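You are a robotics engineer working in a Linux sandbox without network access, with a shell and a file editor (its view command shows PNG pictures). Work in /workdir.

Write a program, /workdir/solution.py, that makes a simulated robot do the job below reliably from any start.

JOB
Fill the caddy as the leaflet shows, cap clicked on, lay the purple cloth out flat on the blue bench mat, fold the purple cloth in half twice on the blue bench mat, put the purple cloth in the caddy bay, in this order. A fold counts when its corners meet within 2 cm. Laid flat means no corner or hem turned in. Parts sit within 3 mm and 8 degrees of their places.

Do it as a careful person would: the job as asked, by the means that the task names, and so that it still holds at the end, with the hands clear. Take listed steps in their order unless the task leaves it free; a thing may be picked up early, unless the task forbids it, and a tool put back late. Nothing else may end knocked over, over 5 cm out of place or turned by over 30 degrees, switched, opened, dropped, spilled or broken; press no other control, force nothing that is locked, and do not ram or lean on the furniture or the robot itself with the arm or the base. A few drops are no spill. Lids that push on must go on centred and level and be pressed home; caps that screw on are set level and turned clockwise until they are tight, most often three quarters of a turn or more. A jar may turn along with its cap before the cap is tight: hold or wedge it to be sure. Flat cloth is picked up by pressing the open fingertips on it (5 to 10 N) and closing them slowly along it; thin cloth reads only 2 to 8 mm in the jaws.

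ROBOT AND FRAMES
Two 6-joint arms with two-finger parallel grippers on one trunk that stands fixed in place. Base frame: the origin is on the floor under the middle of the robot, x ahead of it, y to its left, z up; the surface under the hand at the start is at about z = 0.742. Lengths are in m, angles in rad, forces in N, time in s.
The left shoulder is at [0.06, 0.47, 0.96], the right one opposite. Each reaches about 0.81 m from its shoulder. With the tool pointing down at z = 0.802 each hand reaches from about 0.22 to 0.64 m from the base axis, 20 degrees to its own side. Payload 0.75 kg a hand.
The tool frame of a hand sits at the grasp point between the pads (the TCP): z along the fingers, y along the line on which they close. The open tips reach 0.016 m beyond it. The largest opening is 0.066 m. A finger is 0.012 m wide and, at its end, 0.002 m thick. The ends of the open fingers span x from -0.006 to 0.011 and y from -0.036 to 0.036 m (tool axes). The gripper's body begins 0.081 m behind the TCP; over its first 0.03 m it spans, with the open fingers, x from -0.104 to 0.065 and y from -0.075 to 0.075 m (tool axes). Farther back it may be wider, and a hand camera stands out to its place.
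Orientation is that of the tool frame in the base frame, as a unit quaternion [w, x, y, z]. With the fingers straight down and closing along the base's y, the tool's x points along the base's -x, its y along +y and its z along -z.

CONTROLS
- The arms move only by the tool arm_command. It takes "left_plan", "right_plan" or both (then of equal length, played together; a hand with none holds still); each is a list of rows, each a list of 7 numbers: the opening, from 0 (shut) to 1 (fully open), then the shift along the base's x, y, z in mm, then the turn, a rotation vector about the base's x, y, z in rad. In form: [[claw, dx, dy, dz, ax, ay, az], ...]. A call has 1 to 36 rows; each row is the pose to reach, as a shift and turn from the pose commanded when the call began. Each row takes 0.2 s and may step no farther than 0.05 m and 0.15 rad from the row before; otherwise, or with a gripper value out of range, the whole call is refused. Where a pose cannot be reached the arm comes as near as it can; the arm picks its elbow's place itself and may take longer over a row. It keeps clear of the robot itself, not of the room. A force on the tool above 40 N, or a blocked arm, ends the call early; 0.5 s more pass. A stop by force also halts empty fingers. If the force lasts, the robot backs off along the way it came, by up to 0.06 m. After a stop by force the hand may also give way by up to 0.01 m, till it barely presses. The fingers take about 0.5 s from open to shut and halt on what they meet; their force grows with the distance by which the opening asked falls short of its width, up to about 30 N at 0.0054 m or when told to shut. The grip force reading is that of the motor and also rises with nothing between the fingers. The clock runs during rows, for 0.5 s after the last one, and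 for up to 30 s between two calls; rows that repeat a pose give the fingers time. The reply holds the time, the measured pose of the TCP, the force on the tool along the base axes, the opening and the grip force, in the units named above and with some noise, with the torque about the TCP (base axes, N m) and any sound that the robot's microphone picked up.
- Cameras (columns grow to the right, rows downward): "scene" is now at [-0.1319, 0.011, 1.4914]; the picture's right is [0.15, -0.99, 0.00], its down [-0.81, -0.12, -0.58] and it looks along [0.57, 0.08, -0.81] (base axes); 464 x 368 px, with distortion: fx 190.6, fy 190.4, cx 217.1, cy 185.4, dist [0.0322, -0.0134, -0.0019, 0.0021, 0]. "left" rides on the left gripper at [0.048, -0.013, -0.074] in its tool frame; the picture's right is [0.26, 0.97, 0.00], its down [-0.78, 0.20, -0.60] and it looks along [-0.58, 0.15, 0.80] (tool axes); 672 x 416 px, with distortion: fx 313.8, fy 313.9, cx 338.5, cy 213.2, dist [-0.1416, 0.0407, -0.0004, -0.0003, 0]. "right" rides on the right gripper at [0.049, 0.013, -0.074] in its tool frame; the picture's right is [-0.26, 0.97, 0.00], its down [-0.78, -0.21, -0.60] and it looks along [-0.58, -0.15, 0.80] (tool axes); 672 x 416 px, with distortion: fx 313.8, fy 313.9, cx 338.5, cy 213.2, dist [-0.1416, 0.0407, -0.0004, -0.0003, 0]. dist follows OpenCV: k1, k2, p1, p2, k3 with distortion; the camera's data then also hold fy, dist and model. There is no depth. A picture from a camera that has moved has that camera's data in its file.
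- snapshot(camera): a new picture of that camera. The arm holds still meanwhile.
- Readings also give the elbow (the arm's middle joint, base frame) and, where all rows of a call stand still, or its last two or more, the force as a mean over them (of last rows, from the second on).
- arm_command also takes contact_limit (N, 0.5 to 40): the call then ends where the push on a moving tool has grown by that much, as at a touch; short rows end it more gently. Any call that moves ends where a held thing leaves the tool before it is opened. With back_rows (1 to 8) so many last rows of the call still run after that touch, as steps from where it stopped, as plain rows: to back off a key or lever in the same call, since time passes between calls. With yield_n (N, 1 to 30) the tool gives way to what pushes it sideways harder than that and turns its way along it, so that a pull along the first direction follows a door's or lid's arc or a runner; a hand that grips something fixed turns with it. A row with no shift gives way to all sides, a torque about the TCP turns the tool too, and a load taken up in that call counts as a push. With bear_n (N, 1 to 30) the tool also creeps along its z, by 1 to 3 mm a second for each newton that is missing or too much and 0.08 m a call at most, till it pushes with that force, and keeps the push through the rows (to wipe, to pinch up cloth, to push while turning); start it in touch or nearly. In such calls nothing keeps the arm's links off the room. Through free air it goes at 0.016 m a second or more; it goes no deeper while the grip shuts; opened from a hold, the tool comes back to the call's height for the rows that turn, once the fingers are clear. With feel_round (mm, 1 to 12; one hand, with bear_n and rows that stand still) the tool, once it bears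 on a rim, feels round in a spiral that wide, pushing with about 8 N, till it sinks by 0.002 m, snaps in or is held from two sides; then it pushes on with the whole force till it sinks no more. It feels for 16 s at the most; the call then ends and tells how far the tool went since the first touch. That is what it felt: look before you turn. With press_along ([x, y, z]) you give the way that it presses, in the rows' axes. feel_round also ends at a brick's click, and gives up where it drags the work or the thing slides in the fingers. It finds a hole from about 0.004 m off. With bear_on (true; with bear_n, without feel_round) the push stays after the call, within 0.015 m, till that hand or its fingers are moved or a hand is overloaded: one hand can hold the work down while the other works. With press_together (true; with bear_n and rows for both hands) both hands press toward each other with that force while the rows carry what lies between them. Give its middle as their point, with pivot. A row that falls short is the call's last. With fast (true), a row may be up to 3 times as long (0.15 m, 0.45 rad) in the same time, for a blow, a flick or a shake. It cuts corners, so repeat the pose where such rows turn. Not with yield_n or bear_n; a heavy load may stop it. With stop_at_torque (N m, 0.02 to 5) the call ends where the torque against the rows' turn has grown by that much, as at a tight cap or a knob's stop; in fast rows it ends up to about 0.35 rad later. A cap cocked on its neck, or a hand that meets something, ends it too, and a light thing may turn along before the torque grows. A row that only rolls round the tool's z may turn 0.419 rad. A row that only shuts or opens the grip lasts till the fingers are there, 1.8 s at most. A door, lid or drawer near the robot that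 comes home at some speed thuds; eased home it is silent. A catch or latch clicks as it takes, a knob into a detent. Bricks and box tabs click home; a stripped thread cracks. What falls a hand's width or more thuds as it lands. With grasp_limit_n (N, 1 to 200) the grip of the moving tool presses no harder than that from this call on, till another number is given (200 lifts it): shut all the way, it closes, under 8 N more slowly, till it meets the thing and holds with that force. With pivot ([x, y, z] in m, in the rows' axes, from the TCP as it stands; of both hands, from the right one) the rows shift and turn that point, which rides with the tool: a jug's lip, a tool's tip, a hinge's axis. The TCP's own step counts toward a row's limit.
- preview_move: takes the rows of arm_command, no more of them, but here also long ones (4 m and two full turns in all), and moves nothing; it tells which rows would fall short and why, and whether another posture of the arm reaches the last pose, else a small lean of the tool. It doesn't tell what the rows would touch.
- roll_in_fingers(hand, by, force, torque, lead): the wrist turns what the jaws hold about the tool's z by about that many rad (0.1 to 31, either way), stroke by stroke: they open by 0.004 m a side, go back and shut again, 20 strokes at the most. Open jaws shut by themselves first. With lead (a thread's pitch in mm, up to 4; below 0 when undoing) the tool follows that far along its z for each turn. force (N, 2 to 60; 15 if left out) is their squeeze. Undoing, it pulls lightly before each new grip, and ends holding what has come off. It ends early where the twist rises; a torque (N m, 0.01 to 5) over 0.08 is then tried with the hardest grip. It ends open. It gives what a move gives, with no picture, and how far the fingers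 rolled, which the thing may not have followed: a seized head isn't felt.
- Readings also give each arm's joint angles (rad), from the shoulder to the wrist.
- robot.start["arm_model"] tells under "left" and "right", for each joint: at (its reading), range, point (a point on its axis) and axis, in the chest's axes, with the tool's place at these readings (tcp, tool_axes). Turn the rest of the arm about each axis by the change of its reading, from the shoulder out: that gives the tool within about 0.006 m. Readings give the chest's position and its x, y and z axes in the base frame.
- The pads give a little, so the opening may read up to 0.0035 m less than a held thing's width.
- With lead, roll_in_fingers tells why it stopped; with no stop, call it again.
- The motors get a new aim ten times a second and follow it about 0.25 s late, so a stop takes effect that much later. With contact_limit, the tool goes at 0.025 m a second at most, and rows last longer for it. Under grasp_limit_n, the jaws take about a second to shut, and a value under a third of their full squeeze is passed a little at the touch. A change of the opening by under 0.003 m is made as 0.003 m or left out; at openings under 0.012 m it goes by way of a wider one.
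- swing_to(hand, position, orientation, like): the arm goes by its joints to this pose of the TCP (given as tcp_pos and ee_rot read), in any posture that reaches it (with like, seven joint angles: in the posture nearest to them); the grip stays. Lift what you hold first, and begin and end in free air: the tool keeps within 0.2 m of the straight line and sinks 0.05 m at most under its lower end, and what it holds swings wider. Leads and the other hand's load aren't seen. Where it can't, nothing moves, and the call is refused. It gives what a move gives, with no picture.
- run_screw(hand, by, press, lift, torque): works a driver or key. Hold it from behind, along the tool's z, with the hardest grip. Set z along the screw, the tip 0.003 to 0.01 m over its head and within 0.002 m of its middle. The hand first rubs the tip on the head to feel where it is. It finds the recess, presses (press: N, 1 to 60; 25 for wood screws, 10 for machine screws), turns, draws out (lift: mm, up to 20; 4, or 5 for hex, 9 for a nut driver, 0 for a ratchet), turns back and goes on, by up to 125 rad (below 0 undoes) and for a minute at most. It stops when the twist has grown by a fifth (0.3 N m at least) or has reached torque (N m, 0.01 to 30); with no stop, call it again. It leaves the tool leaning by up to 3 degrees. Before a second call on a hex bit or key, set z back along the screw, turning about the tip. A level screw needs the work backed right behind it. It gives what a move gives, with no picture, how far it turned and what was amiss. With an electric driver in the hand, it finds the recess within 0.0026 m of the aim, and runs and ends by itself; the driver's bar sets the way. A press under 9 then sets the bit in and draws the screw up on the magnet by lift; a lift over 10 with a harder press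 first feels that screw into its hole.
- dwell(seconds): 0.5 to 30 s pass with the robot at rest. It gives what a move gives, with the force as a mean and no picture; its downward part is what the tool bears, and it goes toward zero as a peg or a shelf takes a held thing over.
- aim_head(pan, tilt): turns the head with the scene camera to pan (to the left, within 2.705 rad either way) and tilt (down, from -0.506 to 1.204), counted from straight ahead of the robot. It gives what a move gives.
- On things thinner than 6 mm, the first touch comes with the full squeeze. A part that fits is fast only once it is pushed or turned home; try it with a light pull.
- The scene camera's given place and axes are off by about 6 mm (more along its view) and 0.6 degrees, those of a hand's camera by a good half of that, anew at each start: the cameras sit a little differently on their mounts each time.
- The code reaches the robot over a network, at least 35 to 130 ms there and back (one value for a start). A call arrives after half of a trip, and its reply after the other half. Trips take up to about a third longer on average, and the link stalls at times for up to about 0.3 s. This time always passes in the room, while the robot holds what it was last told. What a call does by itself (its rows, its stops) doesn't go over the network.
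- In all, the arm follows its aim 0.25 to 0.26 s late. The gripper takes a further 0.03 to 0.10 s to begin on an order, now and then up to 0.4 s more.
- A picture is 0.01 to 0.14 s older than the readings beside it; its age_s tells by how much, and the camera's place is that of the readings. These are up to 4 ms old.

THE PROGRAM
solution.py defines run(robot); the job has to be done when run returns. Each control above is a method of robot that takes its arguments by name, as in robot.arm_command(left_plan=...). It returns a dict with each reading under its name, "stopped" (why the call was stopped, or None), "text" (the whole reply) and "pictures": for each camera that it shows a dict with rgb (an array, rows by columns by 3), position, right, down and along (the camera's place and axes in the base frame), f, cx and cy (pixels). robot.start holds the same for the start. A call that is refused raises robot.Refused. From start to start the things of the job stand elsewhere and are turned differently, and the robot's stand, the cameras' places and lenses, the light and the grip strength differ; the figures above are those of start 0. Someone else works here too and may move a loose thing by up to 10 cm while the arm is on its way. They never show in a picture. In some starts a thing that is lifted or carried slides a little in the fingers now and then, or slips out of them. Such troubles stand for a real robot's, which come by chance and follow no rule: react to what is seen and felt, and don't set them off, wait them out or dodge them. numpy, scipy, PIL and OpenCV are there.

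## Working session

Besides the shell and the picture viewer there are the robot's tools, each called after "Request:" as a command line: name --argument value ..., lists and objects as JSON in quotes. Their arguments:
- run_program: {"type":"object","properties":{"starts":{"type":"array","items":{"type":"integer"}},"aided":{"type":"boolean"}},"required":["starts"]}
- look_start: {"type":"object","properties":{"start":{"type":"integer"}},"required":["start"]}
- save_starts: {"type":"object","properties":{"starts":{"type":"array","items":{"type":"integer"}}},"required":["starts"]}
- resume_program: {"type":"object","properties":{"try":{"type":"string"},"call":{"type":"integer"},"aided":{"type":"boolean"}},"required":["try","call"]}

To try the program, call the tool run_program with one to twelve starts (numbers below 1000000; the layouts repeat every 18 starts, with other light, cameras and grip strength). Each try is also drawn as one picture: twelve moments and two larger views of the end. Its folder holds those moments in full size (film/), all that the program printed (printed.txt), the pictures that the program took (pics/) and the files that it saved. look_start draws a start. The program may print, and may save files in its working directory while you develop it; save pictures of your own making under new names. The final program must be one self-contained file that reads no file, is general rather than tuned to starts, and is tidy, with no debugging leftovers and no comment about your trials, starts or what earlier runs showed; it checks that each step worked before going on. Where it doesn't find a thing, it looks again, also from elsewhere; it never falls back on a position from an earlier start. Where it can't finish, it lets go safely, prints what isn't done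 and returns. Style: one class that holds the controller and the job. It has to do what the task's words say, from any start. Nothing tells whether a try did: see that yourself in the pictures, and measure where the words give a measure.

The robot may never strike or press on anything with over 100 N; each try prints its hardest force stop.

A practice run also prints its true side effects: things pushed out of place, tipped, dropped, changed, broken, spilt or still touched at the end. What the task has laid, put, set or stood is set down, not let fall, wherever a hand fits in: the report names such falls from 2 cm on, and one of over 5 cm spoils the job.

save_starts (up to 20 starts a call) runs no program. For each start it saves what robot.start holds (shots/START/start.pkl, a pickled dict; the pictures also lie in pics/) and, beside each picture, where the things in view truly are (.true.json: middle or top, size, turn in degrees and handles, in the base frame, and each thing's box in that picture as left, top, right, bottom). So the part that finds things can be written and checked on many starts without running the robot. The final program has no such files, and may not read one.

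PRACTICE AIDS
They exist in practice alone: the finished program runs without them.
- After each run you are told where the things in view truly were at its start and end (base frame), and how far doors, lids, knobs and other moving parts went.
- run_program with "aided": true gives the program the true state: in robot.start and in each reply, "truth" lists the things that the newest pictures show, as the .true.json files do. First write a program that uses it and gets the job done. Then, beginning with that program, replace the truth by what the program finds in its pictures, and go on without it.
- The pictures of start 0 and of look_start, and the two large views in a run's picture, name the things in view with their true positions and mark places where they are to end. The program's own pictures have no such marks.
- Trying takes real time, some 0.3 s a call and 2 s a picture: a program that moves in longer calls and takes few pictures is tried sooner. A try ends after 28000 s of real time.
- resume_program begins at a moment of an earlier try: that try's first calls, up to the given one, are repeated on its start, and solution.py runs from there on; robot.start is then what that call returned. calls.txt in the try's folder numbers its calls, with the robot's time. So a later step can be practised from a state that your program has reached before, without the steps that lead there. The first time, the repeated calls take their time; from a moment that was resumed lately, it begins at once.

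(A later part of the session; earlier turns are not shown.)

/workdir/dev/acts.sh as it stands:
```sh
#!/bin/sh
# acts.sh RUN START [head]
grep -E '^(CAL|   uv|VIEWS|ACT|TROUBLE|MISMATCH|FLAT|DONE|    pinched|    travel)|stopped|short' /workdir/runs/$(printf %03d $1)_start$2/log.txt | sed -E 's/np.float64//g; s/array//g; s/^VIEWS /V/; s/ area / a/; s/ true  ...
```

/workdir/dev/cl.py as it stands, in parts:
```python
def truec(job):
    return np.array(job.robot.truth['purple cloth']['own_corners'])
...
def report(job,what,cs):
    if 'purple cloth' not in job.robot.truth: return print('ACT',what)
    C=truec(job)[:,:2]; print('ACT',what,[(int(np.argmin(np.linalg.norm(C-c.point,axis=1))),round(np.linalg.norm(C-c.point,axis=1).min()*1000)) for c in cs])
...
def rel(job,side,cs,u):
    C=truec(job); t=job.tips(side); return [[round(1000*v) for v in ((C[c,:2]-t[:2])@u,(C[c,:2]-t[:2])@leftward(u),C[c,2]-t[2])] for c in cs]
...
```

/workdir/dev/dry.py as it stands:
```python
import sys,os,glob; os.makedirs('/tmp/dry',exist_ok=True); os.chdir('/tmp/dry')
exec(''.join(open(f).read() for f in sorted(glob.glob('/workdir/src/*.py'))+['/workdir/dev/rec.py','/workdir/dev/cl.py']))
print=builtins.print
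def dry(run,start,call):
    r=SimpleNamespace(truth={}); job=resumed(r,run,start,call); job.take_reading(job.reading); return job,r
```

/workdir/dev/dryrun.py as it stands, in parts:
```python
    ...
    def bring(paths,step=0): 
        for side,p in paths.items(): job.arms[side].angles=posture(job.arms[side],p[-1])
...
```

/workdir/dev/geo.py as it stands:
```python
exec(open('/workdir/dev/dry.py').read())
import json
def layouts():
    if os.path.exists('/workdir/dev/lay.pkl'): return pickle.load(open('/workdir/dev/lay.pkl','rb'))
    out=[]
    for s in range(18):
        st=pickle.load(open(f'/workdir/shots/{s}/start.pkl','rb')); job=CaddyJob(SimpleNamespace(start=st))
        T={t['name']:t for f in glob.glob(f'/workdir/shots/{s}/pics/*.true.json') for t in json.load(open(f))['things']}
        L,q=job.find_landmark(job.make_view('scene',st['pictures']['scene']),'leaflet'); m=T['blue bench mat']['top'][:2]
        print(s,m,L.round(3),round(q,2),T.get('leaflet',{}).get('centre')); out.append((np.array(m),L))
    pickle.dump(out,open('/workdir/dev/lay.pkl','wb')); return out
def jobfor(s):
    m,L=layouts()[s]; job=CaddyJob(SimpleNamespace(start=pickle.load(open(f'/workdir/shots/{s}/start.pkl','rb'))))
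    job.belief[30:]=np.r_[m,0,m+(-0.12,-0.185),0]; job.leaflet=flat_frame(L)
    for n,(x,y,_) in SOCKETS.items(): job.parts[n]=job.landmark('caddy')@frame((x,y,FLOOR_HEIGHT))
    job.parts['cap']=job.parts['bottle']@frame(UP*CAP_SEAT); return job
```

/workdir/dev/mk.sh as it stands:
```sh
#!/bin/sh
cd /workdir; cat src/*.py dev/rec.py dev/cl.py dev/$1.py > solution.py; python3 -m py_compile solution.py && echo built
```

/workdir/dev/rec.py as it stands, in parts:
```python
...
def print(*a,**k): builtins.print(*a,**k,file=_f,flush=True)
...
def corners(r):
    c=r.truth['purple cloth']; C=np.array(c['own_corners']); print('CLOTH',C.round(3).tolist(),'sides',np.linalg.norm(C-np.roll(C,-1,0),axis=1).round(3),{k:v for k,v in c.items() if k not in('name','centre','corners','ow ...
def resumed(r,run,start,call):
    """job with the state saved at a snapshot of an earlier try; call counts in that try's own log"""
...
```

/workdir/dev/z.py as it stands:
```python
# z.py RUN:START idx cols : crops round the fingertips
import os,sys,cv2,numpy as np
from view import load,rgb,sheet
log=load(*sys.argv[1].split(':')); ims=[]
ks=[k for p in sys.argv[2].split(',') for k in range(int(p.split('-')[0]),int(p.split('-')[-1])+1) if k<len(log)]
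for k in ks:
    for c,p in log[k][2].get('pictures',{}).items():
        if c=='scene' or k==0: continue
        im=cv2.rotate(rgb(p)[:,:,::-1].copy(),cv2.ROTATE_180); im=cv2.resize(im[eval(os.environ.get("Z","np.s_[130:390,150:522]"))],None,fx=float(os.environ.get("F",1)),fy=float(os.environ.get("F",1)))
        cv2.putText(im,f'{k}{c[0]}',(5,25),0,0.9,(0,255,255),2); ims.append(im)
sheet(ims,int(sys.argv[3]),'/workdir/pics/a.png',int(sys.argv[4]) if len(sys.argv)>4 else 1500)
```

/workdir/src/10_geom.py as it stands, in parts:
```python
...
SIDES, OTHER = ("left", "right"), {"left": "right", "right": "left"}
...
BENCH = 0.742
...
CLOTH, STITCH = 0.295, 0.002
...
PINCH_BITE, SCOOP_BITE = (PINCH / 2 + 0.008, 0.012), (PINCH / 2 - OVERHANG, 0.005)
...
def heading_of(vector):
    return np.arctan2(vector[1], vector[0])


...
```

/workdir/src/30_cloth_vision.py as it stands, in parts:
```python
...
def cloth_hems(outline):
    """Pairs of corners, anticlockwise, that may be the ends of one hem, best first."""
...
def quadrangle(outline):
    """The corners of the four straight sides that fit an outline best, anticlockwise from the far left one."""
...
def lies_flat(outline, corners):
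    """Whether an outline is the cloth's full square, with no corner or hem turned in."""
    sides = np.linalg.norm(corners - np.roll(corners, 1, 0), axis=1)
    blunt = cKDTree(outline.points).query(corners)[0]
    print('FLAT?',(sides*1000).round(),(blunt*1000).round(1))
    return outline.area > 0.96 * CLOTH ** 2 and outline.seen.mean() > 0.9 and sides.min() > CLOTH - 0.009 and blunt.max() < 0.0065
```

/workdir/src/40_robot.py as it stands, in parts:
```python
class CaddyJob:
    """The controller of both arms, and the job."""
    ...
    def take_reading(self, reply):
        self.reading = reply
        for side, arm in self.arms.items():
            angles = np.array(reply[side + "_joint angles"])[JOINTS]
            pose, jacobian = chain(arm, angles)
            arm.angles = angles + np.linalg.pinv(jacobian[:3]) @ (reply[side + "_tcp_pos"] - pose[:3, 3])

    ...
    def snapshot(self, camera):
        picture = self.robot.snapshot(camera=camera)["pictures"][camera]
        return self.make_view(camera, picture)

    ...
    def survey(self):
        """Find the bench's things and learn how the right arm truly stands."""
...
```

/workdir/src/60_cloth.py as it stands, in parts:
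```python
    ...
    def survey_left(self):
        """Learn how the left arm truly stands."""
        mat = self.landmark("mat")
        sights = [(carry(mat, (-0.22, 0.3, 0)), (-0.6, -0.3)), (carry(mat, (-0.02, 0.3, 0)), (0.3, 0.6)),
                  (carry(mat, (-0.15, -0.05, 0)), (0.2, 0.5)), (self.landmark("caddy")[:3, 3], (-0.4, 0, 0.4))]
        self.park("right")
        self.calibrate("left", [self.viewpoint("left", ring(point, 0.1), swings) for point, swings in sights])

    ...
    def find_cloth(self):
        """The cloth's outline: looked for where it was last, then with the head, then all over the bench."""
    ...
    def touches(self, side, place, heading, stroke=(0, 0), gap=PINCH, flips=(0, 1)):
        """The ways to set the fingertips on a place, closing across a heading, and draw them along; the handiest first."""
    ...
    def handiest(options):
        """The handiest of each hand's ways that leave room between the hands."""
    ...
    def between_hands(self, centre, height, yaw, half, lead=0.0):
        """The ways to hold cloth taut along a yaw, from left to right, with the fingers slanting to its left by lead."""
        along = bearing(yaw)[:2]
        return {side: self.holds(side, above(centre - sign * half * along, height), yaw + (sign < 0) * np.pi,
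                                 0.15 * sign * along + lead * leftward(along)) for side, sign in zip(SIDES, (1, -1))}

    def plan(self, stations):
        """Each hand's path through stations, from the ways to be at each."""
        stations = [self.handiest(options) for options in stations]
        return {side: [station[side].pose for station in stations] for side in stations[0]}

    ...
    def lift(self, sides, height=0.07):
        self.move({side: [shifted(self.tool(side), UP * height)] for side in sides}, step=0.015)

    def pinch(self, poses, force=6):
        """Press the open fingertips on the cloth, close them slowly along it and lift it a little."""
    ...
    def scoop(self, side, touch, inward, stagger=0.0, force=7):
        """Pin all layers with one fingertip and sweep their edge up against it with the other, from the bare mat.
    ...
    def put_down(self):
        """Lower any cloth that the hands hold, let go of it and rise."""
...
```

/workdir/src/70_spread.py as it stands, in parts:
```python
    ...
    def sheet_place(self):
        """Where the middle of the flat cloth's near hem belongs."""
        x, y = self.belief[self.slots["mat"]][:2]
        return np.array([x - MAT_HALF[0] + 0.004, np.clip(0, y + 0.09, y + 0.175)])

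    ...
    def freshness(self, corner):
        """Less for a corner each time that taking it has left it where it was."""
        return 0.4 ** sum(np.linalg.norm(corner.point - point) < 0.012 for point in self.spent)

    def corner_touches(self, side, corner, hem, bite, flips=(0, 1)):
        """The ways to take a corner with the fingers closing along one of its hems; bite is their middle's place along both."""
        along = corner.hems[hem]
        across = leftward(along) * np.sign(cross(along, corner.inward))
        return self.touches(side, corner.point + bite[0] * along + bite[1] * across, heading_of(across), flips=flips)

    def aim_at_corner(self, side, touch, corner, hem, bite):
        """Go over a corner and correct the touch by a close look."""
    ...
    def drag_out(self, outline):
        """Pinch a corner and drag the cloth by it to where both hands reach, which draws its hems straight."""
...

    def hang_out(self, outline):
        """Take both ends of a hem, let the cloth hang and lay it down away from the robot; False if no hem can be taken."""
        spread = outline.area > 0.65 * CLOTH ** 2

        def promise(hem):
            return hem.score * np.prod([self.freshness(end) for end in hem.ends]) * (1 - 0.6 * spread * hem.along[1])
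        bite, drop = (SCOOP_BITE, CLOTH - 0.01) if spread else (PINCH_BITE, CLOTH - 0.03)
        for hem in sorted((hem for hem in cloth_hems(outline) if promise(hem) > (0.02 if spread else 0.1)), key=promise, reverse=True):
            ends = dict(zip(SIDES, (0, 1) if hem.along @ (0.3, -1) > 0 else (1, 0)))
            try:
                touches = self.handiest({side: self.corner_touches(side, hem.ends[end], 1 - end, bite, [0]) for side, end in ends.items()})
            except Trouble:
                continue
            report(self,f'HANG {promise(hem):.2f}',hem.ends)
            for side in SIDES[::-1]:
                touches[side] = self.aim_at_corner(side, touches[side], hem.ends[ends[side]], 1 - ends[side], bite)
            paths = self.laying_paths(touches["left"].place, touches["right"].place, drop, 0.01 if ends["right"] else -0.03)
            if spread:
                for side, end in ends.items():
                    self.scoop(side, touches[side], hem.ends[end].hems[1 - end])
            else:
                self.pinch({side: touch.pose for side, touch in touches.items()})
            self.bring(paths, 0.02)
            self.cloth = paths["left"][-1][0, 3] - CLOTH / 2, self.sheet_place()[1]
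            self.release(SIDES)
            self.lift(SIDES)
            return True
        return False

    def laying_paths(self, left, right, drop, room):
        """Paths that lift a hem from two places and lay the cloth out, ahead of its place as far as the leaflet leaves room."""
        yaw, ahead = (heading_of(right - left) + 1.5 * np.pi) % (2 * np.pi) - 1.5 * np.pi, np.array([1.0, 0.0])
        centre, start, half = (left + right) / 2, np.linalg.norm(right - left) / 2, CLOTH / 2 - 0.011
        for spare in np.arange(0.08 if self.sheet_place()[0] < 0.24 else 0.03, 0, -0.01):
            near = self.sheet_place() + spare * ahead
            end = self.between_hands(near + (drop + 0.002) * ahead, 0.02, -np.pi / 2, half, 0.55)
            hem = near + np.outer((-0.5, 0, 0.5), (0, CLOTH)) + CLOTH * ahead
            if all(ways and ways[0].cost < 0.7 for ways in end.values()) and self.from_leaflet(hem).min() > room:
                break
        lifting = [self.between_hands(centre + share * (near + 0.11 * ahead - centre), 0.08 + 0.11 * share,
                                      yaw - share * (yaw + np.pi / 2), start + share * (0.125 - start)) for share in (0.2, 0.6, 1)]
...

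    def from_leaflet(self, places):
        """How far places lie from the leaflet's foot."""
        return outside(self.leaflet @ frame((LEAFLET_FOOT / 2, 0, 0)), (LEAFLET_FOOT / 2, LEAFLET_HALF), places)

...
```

View /workdir/pics/a.png

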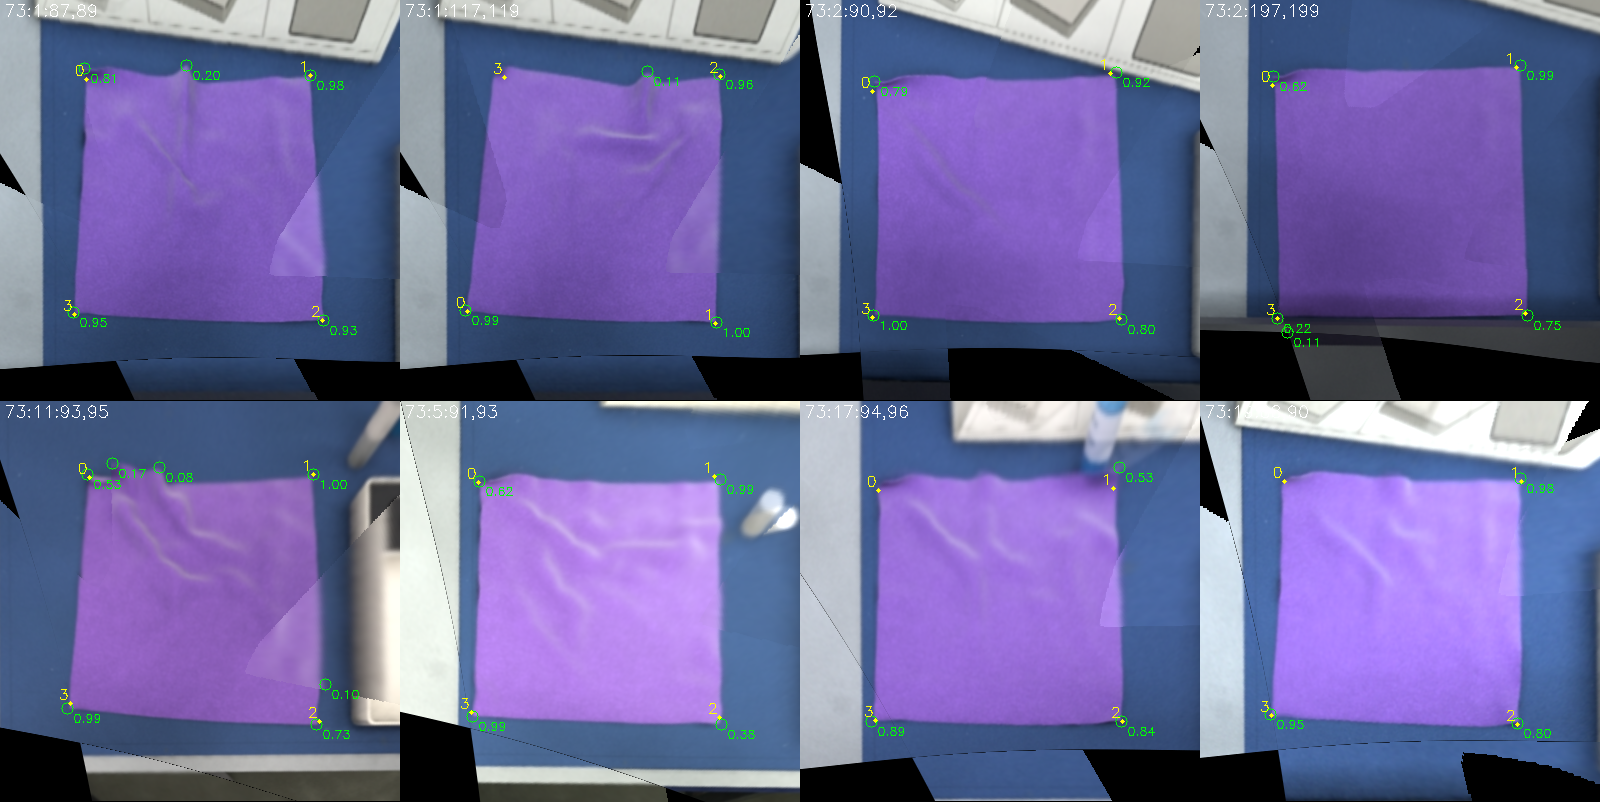

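```bash
cd /workdir; python3 - <<'E'
p='src/70_spread.py'; s=open(p).read()
s=s.replace('''            paths = self.laying_paths(touches["left"].place, touches["right"].place, drop, 0.01 if ends["right"] else -0.03)
            if spread:''','''            if spread:
                paths = self.drawing_paths(touches["left"].place, touches["right"].place)
            else:
                paths = self.laying_paths(touches["left"].place, touches["right"].place, drop, 0.01 if ends["right"] else -0.03)
            if spread:''')
s=s.replace('''            self.cloth = paths["left"][-1][0, 3] - CLOTH / 2, self.sheet_place()[1]
''','''            self.cloth = paths["left"][-1][0, 3] + (CLOTH / 2 if spread else -CLOTH / 2), self.sheet_place()[1]
''')
s=s.replace('''    def from_leaflet(self''','''    def drawing_paths(self, left, right):
        """Paths that lift a hem from two places and lay the cloth out towards the robot."""
        yaw, ahead = (heading_of(right - left) + 1.5 * np.pi) % (2 * np.pi) - 1.5 * np.pi, np.array([1.0, 0.0])
        centre, start, half = (left + right) / 2, np.linalg.norm(right - left) / 2, CLOTH / 2 - 0.004
        near = np.maximum(self.sheet_place() + 0.03 * ahead, (0.25, -1))
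        lifting = [self.between_hands(centre + share * (near + 0.2 * ahead - centre), 0.08 + 0.2 * share,
                                      yaw - share * (yaw + np.pi / 2), start + share * (0.135 - start)) for share in (0.2, 0.6, 1)]
        laying = [self.between_hands(near + along * ahead, height, -np.pi / 2, half, lead) for along, height, lead in
                  ((0.30, 0.30, 0), (0.29, 0.275, 0), (0.25, 0.25, 0), (0.07, 0.07, -0.3), (0.03, 0.03, -0.4), (0, 0.014, -0.4))]
        return self.plan([*lifting, *laying])

    def from_leaflet(self''')
open(p,'w').write(s)
E
cat > dev/e46.py <<'E'
def main(r):
    job=resumed(r,73,ST,CALL); job.take_reading(r.start); job.spent=[]
    o=job.find_cloth()
    def bear(self,ch,*a,_b=CaddyJob.bear,**k):
        d=_b(self,ch,*a,**k)
        if 'left' in ch and a: r.snapshot(camera='left')
        return d
    CaddyJob.bear=bear
    def release(self,*a,_s=CaddyJob.release,**k):
        r.snapshot(camera='left'); print('ACT held',[[c for c in rel(self,h,range(4),np.array([1,0])) if np.abs(c).max()<60] for h in SIDES]); _s(self,*a,**k); r.snapshot(camera='left'); r.snapshot(camera='right')
    CaddyJob.release=release
    job.hang_out(o)
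    o=job.find_cloth(); lies_flat(o,quadrangle(o)); corners(r)
ST,CALL=1,54
E
grep -n -E '^  #(5[0-9]|60) ' runs/073_start1/log.txt | cut -c1-110; sh dev/mk.sh e46
```

```text
69:  #50 t=134.7 arm_command l n=11 p=[0.4139, 0.1107, 0.7619] F=[-0.7, -0.2, 7.9] gap=0.0026 gf=10.0 r n=11 p
70:  #51 t=136.4 arm_command l n=5 p=[0.4143, 0.1129, 0.7753] F=[-0.3, -0.7, -2.8] gap=0.0026 gf=10.3 r n=5 p=
72:  #52 t=144.7 arm_command l n=36 p=[0.4124, 0.136, 0.8458] F=[-1.5, 2.6, 1.2] gap=0.0026 gf=10.2 r n=36 p=[
73:  #53 t=147.1 arm_command l n=9 p=[0.5097, 0.1381, 0.777] F=[-3.0, 1.5, 1.0] gap=0.0026 gf=10.1 r n=9 p=[0.
74:  #54 t=148.5 arm_command l n=4 p=[0.5103, 0.1387, 0.777] F=[-2.8, 3.5, 2.2] gap=0.0297 gf=0.1 r n=4 p=[0.5
75:  #55 t=150.6 arm_command l n=7 p=[0.5124, 0.137, 0.8474] F=[0.0, 0.3, -3.0] gap=0.0297 gf=0.1 r n=7 p=[0.5
76:  #56 t=156.5 arm_command r n=25 p=[0.2983, -0.4928, 1.0236] F=[2.1, -0.8, 1.2] gap=0.0293 gf=0.0  w=3.1 
77:  #57 t=161.0 arm_command l n=17 p=[0.3414, 0.0535, 0.9894] F=[-2.7, 5.9, -2.2] gap=0.0657 gf=0.1  w=2.2 
78:  #58 snapshot {'camera': 'left'}
80:  #59 t=165.1 arm_command l n=13 p=[0.2714, 0.0225, 1.0567] F=[1.0, -0.3, -1.0] gap=0.0657 gf=0.2  w=1.8 
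81:  #60 snapshot {'camera': 'left'}
built
```

```bash
cd /workdir; sed -i 's/^ST,CALL=.*/ST,CALL=1,55/' dev/e46.py; sh dev/mk.sh e46
```

```text
built
```

Request:
resume_program --try "073_start1" --call 55 --aided true

```text
start 1: the program ran to its end; ended at 239 s after 44 calls; force stops 0; side effects: none; picture: runs/074_start1/film.png
truly, at the start (base frame, m): screen cleaner bottle middle [0.648, -0.327, 0.791], turned -80.0 degrees; swab tube middle [0.531, -0.343, 0.784], turned -100.0 degrees; dust brush middle [0.499, -0.453, 0.793], turned -108.0 degrees; spray cap middle [0.611, -0.434, 0.756], turned 99.0 degrees; purple cloth middle [0.441, 0.315, 0.755], its own corners [[0.45, 0.382, 0.748], [0.411, 0.316, 0.741], [0.44, 0.197, 0.741], [0.53, 0.372, 0.741]], 24% lying open; blue bench mat top [0.455, -0.15, 0.742], turned -90.0 degrees; caddy bay top [0.301, -0.335, 0.746], turned -90.0 degrees; cleaning caddy middle [0.335, -0.335, 0.757], turned -90.0 degrees; slim battery middle [0.53, -0.665, 0.756], turned -90.0 degrees
truly, at the end (base frame, m): screen cleaner bottle middle [0.648, -0.327, 0.791], turned -80.0 degrees; swab tube middle [0.531, -0.343, 0.784], turned -100.0 degrees; dust brush middle [0.499, -0.453, 0.793], turned -108.0 degrees; spray cap middle [0.611, -0.434, 0.756], turned 99.0 degrees; purple cloth middle [0.375, 0.0, 0.744], its own corners [[0.232, 0.144, 0.744], [0.237, -0.15, 0.749], [0.506, -0.142, 0.743], [0.515, 0.152, 0.743]], 98% lying open; blue bench mat top [0.455, -0.15, 0.742], turned -90.0 degrees; caddy bay top [0.301, -0.335, 0.746], turned -90.0 degrees; cleaning caddy middle [0.335, -0.335, 0.757], turned -90.0 degrees; back cover middle [0.385, -0.755, 0.748], turned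 -95.0 degrees; slim battery middle [0.53, -0.665, 0.756], turned -90.0 degrees; board rest middle [0.53, -0.755, 0.747], turned -90.0 degrees
```

```bash
cd /workdir; sh dev/acts.sh 74 1 99 130; grep -E '^CLOTH|pin ' runs/074_start1/log.txt | cut -c1-200 | tr '\n' ' '; K=$(grep snapshot runs/074_start1/log.txt | awk '{print substr($1,2)}' | tail -n +5 | tr '\n' ',' | sed 's/,$//'); echo $K; cd dev; python3 z.py 74:1 $K 4 1400
```

```text
V3,5 a0.88 t0.85|HANG 1.55 [(0, 3), (1, 2)]|p scoop 0.0019|#27 HL|p scoop 0.0015|held [[[-1, 0, 4]], [[3, -4, 13]]]
V42,44 a0.98 t0.98|FLAT? [300 294 293 289.] [4.2 9.7 2.9 0.9]|
     pin 4.1 0.0369      pin 2.1 0.0302      pin -1.4 0.0218      pin -4.4 0.0148      pin 3.8 0.0019      pin 2.8 0.0376      pin 1.2 0.0294      pin -2.3 0.0227      pin 2.7 0.0152      pin 4.3 0.0028      pin 4.8 0.0028      pin 4.1 0.0016 CLOTH [[0.232, 0.144, 0.744], [0.237, -0.15, 0.749], [0.506, -0.142, 0.743], [0.515, 0.152, 0.743]] sides [0.294 0.269 0.294 0.283] {'top_z': 0.757, 'lies_open': 0.98} 13,15,17,19,21,35,37,38,42,44
```

View /workdir/pics/a.png

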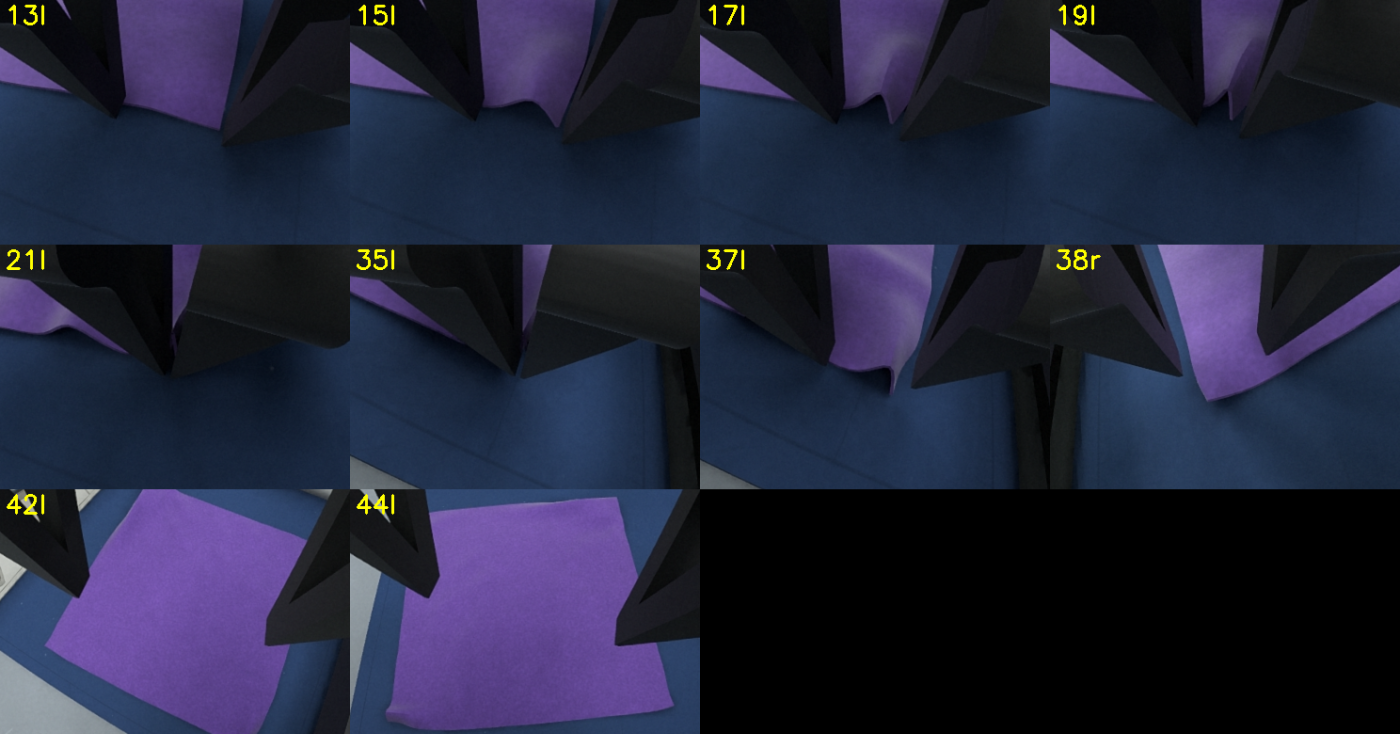

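```bash
cd /workdir; python3 - <<'E'
p='src/70_spread.py'; s=open(p).read()
a=s.index('    def hang_out(self'); b=s.index('    def from_leaflet(self')
s=s[:a]+'''    def hang_out(self, outline):
        """Take both ends of a hem, let the cloth hang and lay it down again; False if no hem can be taken."""
        spread = outline.area > 0.65 * CLOTH ** 2

        def promise(hem):
            return hem.score * np.prod([self.freshness(end) for end in hem.ends]) * (1 - 0.6 * spread * hem.along[1])
        for hem in sorted((hem for hem in cloth_hems(outline) if promise(hem) > (0.02 if spread else 0.1)), key=promise, reverse=True):
            ends = dict(zip(SIDES, (0, 1) if hem.along @ (0.3, -1) > 0 else (1, 0)))
            clean = spread and hem.length > CLOTH - 0.015 and min(end.score for end in hem.ends) > 0.2
            bite = SCOOP_BITE if clean else PINCH_BITE
            try:
                touches = self.handiest({side: self.corner_touches(side, hem.ends[end], 1 - end, bite, [0]) for side, end in ends.items()})
            except Trouble:
                continue
            report(self,f'HANG {clean} {promise(hem):.2f}',hem.ends)
            for side in SIDES[::-1]:
                touches[side] = self.aim_at_corner(side, touches[side], hem.ends[ends[side]], 1 - ends[side], bite)
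            laying = self.laying_inwards() if clean else self.laying_outwards(0.01 if ends["right"] else -0.03)
            lifting = self.plan([*self.lifting(touches["left"].place, touches["right"].place), laying[0]])
            laying = self.plan(laying[1:])
            if clean:
                for side, end in ends.items():
                    self.scoop(side, touches[side], hem.ends[end].hems[1 - end])
            else:
                self.pinch({side: touch.pose for side, touch in touches.items()})
            self.bring(lifting, 0.02)
            self.take_reading(self.robot.dwell(seconds=2))
            self.bring(laying, 0.012)
            self.cloth = self.sheet_place() + (0.18, 0)
            self.release(SIDES)
            self.lift(SIDES)
            return True
        return False

    def lifting(self, left, right):
        """The stations on the way up with a hem that is taken at two places."""
        yaw = (heading_of(right - left) + 1.5 * np.pi) % (2 * np.pi) - 1.5 * np.pi
        centre, start, goal = (left + right) / 2, np.linalg.norm(right - left) / 2, self.sheet_place() + (0.17, 0)
        return [self.between_hands(centre + share * (goal - centre), 0.08 + 0.12 * share, yaw - share * (yaw + np.pi / 2),
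                                   start + share * (max(start, 0.125) - start)) for share in (0.2, 0.6, 1)]

    def laying_outwards(self, room):
        """The stations that lay a hanging cloth away from the robot, as far ahead as the leaflet leaves room."""
        ahead, half, drop = np.array([1.0, 0.0]), CLOTH / 2 - 0.011, CLOTH - 0.03
        for spare in np.arange(0.08 if self.sheet_place()[0] < 0.24 else 0.03, 0, -0.01):
            near = self.sheet_place() + spare * ahead
            end = self.between_hands(near + (drop + 0.002) * ahead, 0.02, -np.pi / 2, half, 0.55)
            hem = near + np.outer((-0.5, 0, 0.5), (0, CLOTH)) + CLOTH * ahead
            if all(ways and ways[0].cost < 0.7 for ways in end.values()) and self.from_leaflet(hem).min() > room:
                break
        back = min(spare, 0.025)
        print('ACT spare',round(spare,2))
        return [self.between_hands(near + along * ahead, height, -np.pi / 2, half, lead) for along, height, lead in
                ((-back, drop + 0.003, 0), (-back - 0.01, drop - 0.022, 0), (drop - 0.065, 0.06, 0.55), (drop - 0.025, 0.026, 0.55))] + [end]

    def laying_inwards(self):
        """The stations that brush a hanging cloth's lower hem over the mat and lay the cloth down towards the robot."""
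        near = np.maximum(self.sheet_place() + (0.026, 0), (0.235, -1))
        return [self.between_hands(near + (along, 0), height, -np.pi / 2, CLOTH / 2 - 0.004, lead) for along, height, lead in
                ((0.37, 0.30, 0.3), (0.28, 0.255, 0.1), (0.09, 0.07, -0.3), (0.04, 0.03, -0.4), (0, 0.022, -0.4))]

'''+s[b:]
open(p,'w').write(s)
E
sh dev/mk.sh e46; cat dev/dryrun.py | head -50
```

```text
built
# kinematic dry run of the cloth plans on all layouts
exec(open('/workdir/dev/geo.py').read())
import traceback
for s in range(18):
    job=jobfor(s); msg=[]
    def bring(paths,step=0): 
        for side,p in paths.items(): job.arms[side].angles=posture(job.arms[side],p[-1])
    def hover(side,touch,gap=0): job.arms[side].flip=touch.flip; job.arms[side].angles=posture(job.arms[side],touch.pose)
    job.bring=bring; job.hover=hover; job.robot.truth={}; nop=lambda *a,**k:None
    for n in 'park scoop pinch release go lift travel look move'.split(): setattr(job,n,nop)
    job.edge_near=lambda side,p:p; uv=nop; print=lambda *a:msg.append(' '.join(map(str,a)))
    try:
        p=job.sheet_place(); job.laying_paths(p+(0.1,0.13),p+(0.1,-0.13),0.28,0.01); msg.append('lay')
        near,along=job.folding_place(); across=-leftward(along); S=p+(0.03,0)+np.array([(1,.5),(0,.5),(0,-.5),(1,-.5)])*CLOTH
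        job.fold_once(S,near,along); msg.append('fold1')
        job.viewpoint=nop; cloth_outline=lambda v:1; job.open_corner=lambda o,p,a,b:p; job.close_up=nop; job.tips=lambda side:above(near+(0.135*across+0.014*along if side=='right' else 0.045*across),0.02)
        job.fold_again(near,along); msg.append('fold2'); job.tips=lambda side:carry(job.tool(side),TIP)
        job.stow(near+0.75*CLOTH*along+CLOTH/2*across,-across); msg.append('stow')
    except Trouble as t: msg.append('T:'+str(t)+str(traceback.extract_tb(t.__traceback__)[1].lineno))
    builtins.print(s,*msg)
```

```bash
cd /workdir/dev; cat > dry2.py <<'E'
exec(open('/workdir/dev/geo.py').read())
for s in range(18):
    job=jobfor(s); print=lambda *a:None
    st=job.laying_inwards(); builtins.print(s,job.sheet_place().round(3),round(job.leaflet[0,3],2),[[round(w[0].cost,1) if w else None for w in x.values()] for x in st])
E
python3 dry2.py | sed 's/np.float64//g'
```

```text
0 [0.269 0.   ] 0.71 [[(0.8), (0.8)], [(0.3), (0.3)], [(0.1), (0.1)], [(0.1), (0.1)], [(0.1), (0.1)]]
1 [0.169 0.   ] 0.59 [[(0.4), (0.4)], [(0.0), (0.0)], [(0.1), (0.1)], [(0.1), (0.1)], [(0.1), (0.1)]]
2 [0.169 0.   ] 0.57 [[(0.4), (0.4)], [(0.0), (0.0)], [(0.1), (0.1)], [(0.1), (0.1)], [(0.1), (0.1)]]
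3 [ 0.219 -0.025] 0.64 [[(0.6), (0.3)], [(0.1), (0.0)], [(0.1), (0.1)], [(0.1), (0.1)], [(0.1), (0.1)]]
4 [0.169 0.   ] 0.56 [[(0.4), (0.4)], [(0.0), (0.0)], [(0.1), (0.1)], [(0.1), (0.1)], [(0.1), (0.1)]]
5 [ 0.269 -0.075] 0.68 [[None, (0.5)], [(0.7), (0.1)], [(0.1), (0.1)], [(0.1), (0.1)], [(0.1), (0.1)]]
6 [ 0.169 -0.075] 0.57 [[(0.7), (0.2)], [(0.2), (0.0)], [(0.1), (0.1)], [(0.1), (0.1)], [(0.1), (0.1)]]
7 [0.169 0.   ] 0.6 [[(0.4), (0.4)], [(0.0), (0.0)], [(0.1), (0.1)], [(0.1), (0.1)], [(0.1), (0.1)]]
8 [ 0.169 -0.025] 0.6 [[(0.5), (0.3)], [(0.0), (0.0)], [(0.1), (0.1)], [(0.1), (0.1)], [(0.1), (0.1)]]
9 [0.169 0.   ] 0.64 [[(0.4), (0.4)], [(0.0), (0.0)], [(0.1), (0.1)], [(0.1), (0.1)], [(0.1), (0.1)]]
10 [0.269 0.   ] 0.71 [[(0.8), (0.8)], [(0.3), (0.3)], [(0.1), (0.1)], [(0.1), (0.1)], [(0.1), (0.1)]]
11 [0.269 0.   ] 0.72 [[(0.8), (0.8)], [(0.3), (0.3)], [(0.1), (0.1)], [(0.1), (0.1)], [(0.1), (0.1)]]
12 [0.169 0.   ] 0.62 [[(0.4), (0.4)], [(0.0), (0.0)], [(0.1), (0.1)], [(0.1), (0.1)], [(0.1), (0.1)]]
13 [ 0.169 -0.075] 0.56 [[(0.7), (0.2)], [(0.2), (0.0)], [(0.1), (0.1)], [(0.1), (0.1)], [(0.1), (0.1)]]
14 [0.169 0.   ] 0.48 [[(0.4), (0.4)], [(0.0), (0.0)], [(0.1), (0.1)], [(0.1), (0.1)], [(0.1), (0.1)]]
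15 [0.169 0.   ] 0.56 [[(0.4), (0.4)], [(0.0), (0.0)], [(0.1), (0.1)], [(0.1), (0.1)], [(0.1), (0.1)]]
16 [0.269 0.   ] 0.65 [[(0.8), (0.8)], [(0.3), (0.3)], [(0.1), (0.1)], [(0.1), (0.1)], [(0.1), (0.1)]]
17 [ 0.219 -0.025] 0.65 [[(0.6), (0.3)], [(0.1), (0.0)], [(0.1), (0.1)], [(0.1), (0.1)], [(0.1), (0.1)]]
```

```bash
cd /workdir; python3 - <<'E'
p='src/70_spread.py'; s=open(p).read()
s=s.replace('''        near = np.maximum(self.sheet_place() + (0.026, 0), (0.235, -1))
        return [self.between_hands(near + (along, 0), height, -np.pi / 2, CLOTH / 2 - 0.004, lead) for along, height, lead in
                ((0.37, 0.30, 0.3), (0.28, 0.255, 0.1), (0.09, 0.07, -0.3), (0.04, 0.03, -0.4), (0, 0.022, -0.4))]
''','''        for spare in np.arange(0.076, 0.02, -0.01):
            near = self.sheet_place() + (spare, 0)
            if near[0] < 0.25 and self.from_leaflet(near + np.outer((-0.5, 0, 0.5), (0, CLOTH)) + (CLOTH, 0)).min() > 0:
                break
        stations = [self.between_hands(near + (along, 0), height, -np.pi / 2, CLOTH / 2 - 0.004, lead) for along, height, lead in
                    ((0.37, 0.30, 0.3), (0.335, 0.29, 0.3), (0.28, 0.255, 0.1), (0.09, 0.07, -0.3), (0.04, 0.03, -0.4), (0, 0.022, -0.4))]
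        return stations if all(stations[0].values()) else stations[1:]
''')
open(p,'w').write(s)
E
cat > dev/e47.py <<'E'
def main(r):
    job=CaddyJob(r); r.job=job
    job.survey(); job.survey_left()
    for k in range(4):
        o=job.find_cloth(); c=quadrangle(o)
        if k>1: lies_flat(o,c); C=truec(job); print('ACT',(np.linalg.norm(C-np.roll(C,-1,0),axis=1)*1000).round().astype(int),((C[:,2]-BENCH)*1000).round().astype(int),C[:,0].round(2))
        if k==3: break
        try: job.hang_out(o) or job.drag_out(o)
        except Trouble as t: print('TROUBLE',t); job.put_down()
E
sh dev/mk.sh e47; cd dev; python3 dry2.py | sed 's/np.float64//g' | sed -n '6p;15p'
```

```text
built
5 [ 0.269 -0.075] 0.68 [[(0.8), (0.3)], [(0.7), (0.1)], [(0.1), (0.1)], [(0.1), (0.1)], [(0.1), (0.1)]]
14 [0.169 0.   ] 0.48 [[(0.2), (0.2)], [(0.1), (0.1)], [(0.0), (0.0)], [(0.1), (0.1)], [(0.1), (0.1)], [(0.1), (0.1)]]
```

Request:
run_program --starts '[1,2,11,5,17,14]' --aided true

```text
start 1: the program ran to its end; ended at 243 s after 93 calls; force stops 0; side effects: none; picture: runs/075_start1/film.png
truly, at the start (base frame, m): screen cleaner bottle middle [0.648, -0.327, 0.791], turned -80.0 degrees; swab tube middle [0.531, -0.343, 0.784], turned -100.0 degrees; dust brush middle [0.499, -0.453, 0.793], turned -108.0 degrees; spray cap middle [0.611, -0.434, 0.756], turned 99.0 degrees; purple cloth middle [0.441, 0.315, 0.755], its own corners [[0.45, 0.382, 0.748], [0.411, 0.316, 0.741], [0.44, 0.197, 0.741], [0.53, 0.372, 0.741]], 24% lying open; blue bench mat top [0.455, -0.15, 0.742], turned -90.0 degrees; caddy bay top [0.301, -0.335, 0.746], turned -90.0 degrees; cleaning caddy middle [0.335, -0.335, 0.757], turned -90.0 degrees; slim battery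 middle [0.53, -0.665, 0.756], turned -90.0 degrees
truly, at the end (base frame, m): screen cleaner bottle middle [0.648, -0.327, 0.791], turned -80.0 degrees; swab tube middle [0.531, -0.343, 0.784], turned -100.0 degrees; dust brush middle [0.499, -0.453, 0.793], turned -108.0 degrees; spray cap middle [0.611, -0.434, 0.756], turned 99.0 degrees; purple cloth middle [0.375, 0.0, 0.744], its own corners [[0.232, 0.151, 0.751], [0.228, -0.143, 0.748], [0.521, -0.147, 0.743], [0.522, 0.145, 0.743]], 99% lying open; blue bench mat top [0.455, -0.15, 0.742], turned -90.0 degrees; caddy bay top [0.301, -0.335, 0.746], turned -90.0 degrees; cleaning caddy middle [0.335, -0.335, 0.757], turned -90.0 degrees; back cover middle [0.385, -0.755, 0.748], turned -95.0 degrees; slim battery middle [0.53, -0.665, 0.756], turned -90.0 degrees; board rest middle [0.53, -0.755, 0.747], turned -90.0 degrees

start 2: the program ran to its end; ended at 232 s after 77 calls; force stops 0; side effects: none; picture: runs/075_start2/film.png
truly, at the start (base frame, m): screen cleaner bottle middle [0.667, -0.368, 0.791], turned 75.0 degrees; swab tube middle [0.611, -0.435, 0.784], turned -158.0 degrees; dust brush middle [0.513, -0.465, 0.793], turned -114.0 degrees; spray cap middle [0.558, -0.4, 0.756], turned -14.0 degrees; purple cloth middle [0.383, 0.35, 0.755], its own corners [[0.433, 0.407, 0.746], [0.349, 0.379, 0.741], [0.28, 0.267, 0.741], [0.485, 0.322, 0.741]], 26% lying open; blue bench mat top [0.455, -0.15, 0.742], turned -90.0 degrees; caddy bay top [0.301, -0.335, 0.746], turned -90.0 degrees; cleaning caddy middle [0.335, -0.335, 0.757], turned -90.0 degrees; leaflet middle [0.657, -0.084, 0.875], turned -105.0 degrees
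truly, at the end (base frame, m): screen cleaner bottle middle [0.667, -0.368, 0.791], turned 75.0 degrees; swab tube middle [0.611, -0.435, 0.784], turned -158.0 degrees; dust brush middle [0.513, -0.465, 0.793], turned -114.0 degrees; spray cap middle [0.558, -0.4, 0.756], turned -14.0 degrees; purple cloth middle [0.322, -0.103, 0.756], its own corners [[0.287, 0.07, 0.743], [0.314, -0.093, 0.743], [0.344, -0.151, 0.745], [0.426, -0.179, 0.743]], 37% lying open; blue bench mat top [0.455, -0.15, 0.742], turned -90.0 degrees; caddy bay top [0.301, -0.335, 0.746], turned -90.0 degrees; cleaning caddy middle [0.335, -0.335, 0.757], turned -90.0 degrees; back cover middle [0.385, -0.755, 0.748], turned -95.0 degrees; slim battery middle [0.53, -0.665, 0.756], turned -90.0 degrees; main board middle [0.53, -0.755, 0.756], turned -90.0 degrees; board rest middle [0.53, -0.755, 0.747], turned -90.0 degrees

start 11: the program ran to its end; ended at 231 s after 91 calls; force stops 0; side effects: none; picture: runs/075_start11/film.png
truly, at the start (base frame, m): screen cleaner bottle middle [0.661, -0.244, 0.791], turned 107.0 degrees; swab tube middle [0.62, -0.195, 0.784], turned 104.0 degrees; dust brush middle [0.663, -0.35, 0.793], turned -111.0 degrees; spray cap middle [0.616, -0.41, 0.756], turned -122.0 degrees; purple cloth middle [0.493, 0.431, 0.755], its own corners [[0.548, 0.484, 0.748], [0.465, 0.466, 0.741], [0.384, 0.352, 0.741], [0.604, 0.406, 0.741]], 30% lying open; blue bench mat top [0.555, -0.1, 0.742], turned -90.0 degrees; caddy bay top [0.401, -0.285, 0.746], turned -90.0 degrees; back cover middle [0.485, -0.705, 0.748], turned -95.0 degrees; phone frame middle [0.485, -0.805, 0.745], turned -86.0 degrees
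truly, at the end (base frame, m): screen cleaner bottle middle [0.661, -0.244, 0.791], turned 107.0 degrees; swab tube middle [0.62, -0.195, 0.784], turned 104.0 degrees; dust brush middle [0.663, -0.35, 0.793], turned -111.0 degrees; spray cap middle [0.616, -0.41, 0.756], turned -122.0 degrees; purple cloth middle [0.463, -0.008, 0.746], its own corners [[0.33, 0.133, 0.744], [0.351, -0.142, 0.754], [0.537, -0.15, 0.743], [0.589, 0.137, 0.743]], 84% lying open; blue bench mat top [0.555, -0.1, 0.742], turned -90.0 degrees; caddy bay top [0.401, -0.285, 0.746], turned -90.0 degrees; back cover middle [0.485, -0.705, 0.748], turned -95.0 degrees; cleaning caddy middle [0.435, -0.285, 0.757], turned -90.0 degrees; slim battery middle [0.63, -0.615, 0.756], turned -90.0 degrees; phone frame middle [0.485, -0.805, 0.745], turned -86.0 degrees

start 5: the program ran to its end; ended at 255 s after 94 calls; force stops 0; side effects: none; picture: runs/075_start5/film.png
truly, at the start (base frame, m): screen cleaner bottle middle [0.647, -0.424, 0.791], turned -117.0 degrees; swab tube middle [0.618, -0.549, 0.784], turned -84.0 degrees; dust brush middle [0.651, -0.476, 0.793], turned -113.0 degrees; spray cap middle [0.559, -0.263, 0.756], turned 166.0 degrees; purple cloth middle [0.451, 0.186, 0.754], its own corners [[0.46, 0.247, 0.744], [0.408, 0.181, 0.741], [0.442, 0.055, 0.743], [0.541, 0.257, 0.741]], 29% lying open; blue bench mat top [0.555, -0.25, 0.742], turned -90.0 degrees; caddy bay top [0.401, -0.435, 0.746], turned -90.0 degrees; back cover middle [0.485, -0.855, 0.748], turned -95.0 degrees; phone frame middle [0.485, -0.955, 0.745], turned -86.0 degrees
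truly, at the end (base frame, m): screen cleaner bottle middle [0.647, -0.424, 0.791], turned -117.0 degrees; swab tube middle [0.618, -0.549, 0.784], turned -84.0 degrees; dust brush middle [0.651, -0.476, 0.793], turned -113.0 degrees; spray cap middle [0.559, -0.263, 0.756], turned 166.0 degrees; purple cloth middle [0.415, -0.071, 0.743], its own corners [[0.262, 0.07, 0.741], [0.277, -0.227, 0.748], [0.57, -0.209, 0.743], [0.556, 0.082, 0.743]], 100% lying open; blue bench mat top [0.555, -0.25, 0.742], turned -90.0 degrees; caddy bay top [0.401, -0.435, 0.746], turned -90.0 degrees; cleaning caddy middle [0.435, -0.435, 0.757], turned -90.0 degrees

start 17: the program ran to its end; ended at 238 s after 94 calls; force stops 0; side effects: none; picture: runs/075_start17/film.png
truly, at the start (base frame, m): screen cleaner bottle middle [0.605, -0.136, 0.791], turned 180.0 degrees; swab tube middle [0.602, -0.365, 0.784], turned 58.0 degrees; dust brush middle [0.673, -0.45, 0.793], turned -91.0 degrees; spray cap middle [0.606, -0.421, 0.756], turned 139.0 degrees; purple cloth middle [0.393, 0.303, 0.76], its own corners [[0.432, 0.366, 0.745], [0.355, 0.314, 0.741], [0.329, 0.195, 0.746], [0.509, 0.316, 0.741]], 27% lying open; blue bench mat top [0.505, -0.2, 0.742], turned -90.0 degrees; caddy bay top [0.351, -0.385, 0.746], turned -90.0 degrees; cleaning caddy middle [0.385, -0.385, 0.757], turned -90.0 degrees; leaflet middle [0.742, -0.181, 0.875], turned -90.0 degrees
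truly, at the end (base frame, m): screen cleaner bottle middle [0.605, -0.136, 0.791], turned 180.0 degrees; swab tube middle [0.602, -0.365, 0.784], turned 58.0 degrees; dust brush middle [0.673, -0.45, 0.793], turned -91.0 degrees; spray cap middle [0.606, -0.421, 0.756], turned 139.0 degrees; purple cloth middle [0.356, -0.028, 0.743], its own corners [[0.213, 0.122, 0.742], [0.221, -0.173, 0.744], [0.503, -0.176, 0.743], [0.506, 0.117, 0.743]], 100% lying open; blue bench mat top [0.505, -0.2, 0.742], turned -90.0 degrees; caddy bay top [0.351, -0.385, 0.746], turned -90.0 degrees; cleaning caddy middle [0.385, -0.385, 0.757], turned -90.0 degrees; back cover middle [0.435, -0.805, 0.748], turned -95.0 degrees; slim battery middle [0.58, -0.715, 0.756], turned -90.0 degrees

start 14: the program ran to its end; ended at 173 s after 62 calls; force stops 0; side effects: none; picture: runs/075_start14/film.png
truly, at the start (base frame, m): screen cleaner bottle middle [0.588, -0.456, 0.791], turned 55.0 degrees; swab tube middle [0.4, -0.165, 0.784], turned -137.0 degrees; dust brush middle [0.623, -0.32, 0.793], turned -86.0 degrees; spray cap middle [0.539, -0.289, 0.756], turned -70.0 degrees; purple cloth middle [0.372, 0.242, 0.755], its own corners [[0.412, 0.306, 0.75], [0.341, 0.272, 0.741], [0.276, 0.137, 0.743], [0.492, 0.246, 0.741]], 32% lying open; blue bench mat top [0.455, -0.15, 0.742], turned -90.0 degrees; caddy bay top [0.301, -0.335, 0.746], turned -90.0 degrees; cleaning caddy middle [0.335, -0.335, 0.757], turned -90.0 degrees; leaflet middle [0.581, -0.005, 0.875], turned -87.0 degrees
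truly, at the end (base frame, m): screen cleaner bottle middle [0.588, -0.456, 0.791], turned 55.0 degrees; swab tube middle [0.4, -0.165, 0.784], turned -137.0 degrees; dust brush middle [0.623, -0.32, 0.793], turned -86.0 degrees; spray cap middle [0.539, -0.289, 0.756], turned -70.0 degrees; purple cloth middle [0.328, 0.111, 0.752], its own corners [[0.342, 0.226, 0.748], [0.3, 0.186, 0.743], [0.29, -0.053, 0.743], [0.453, 0.17, 0.743]], 40% lying open; blue bench mat top [0.455, -0.15, 0.742], turned -90.0 degrees; caddy bay top [0.301, -0.335, 0.746], turned -90.0 degrees; cleaning caddy middle [0.335, -0.335, 0.757], turned -90.0 degrees; leaflet middle [0.581, -0.005, 0.875], turned -87.0 degrees; back cover middle [0.385, -0.755, 0.748], turned -95.0 degrees; slim battery middle [0.53, -0.665, 0.756], turned -90.0 degrees; main board middle [0.53, -0.755, 0.756], turned -90.0 degrees; board rest middle [0.53, -0.755, 0.747], turned -90.0 degrees
```

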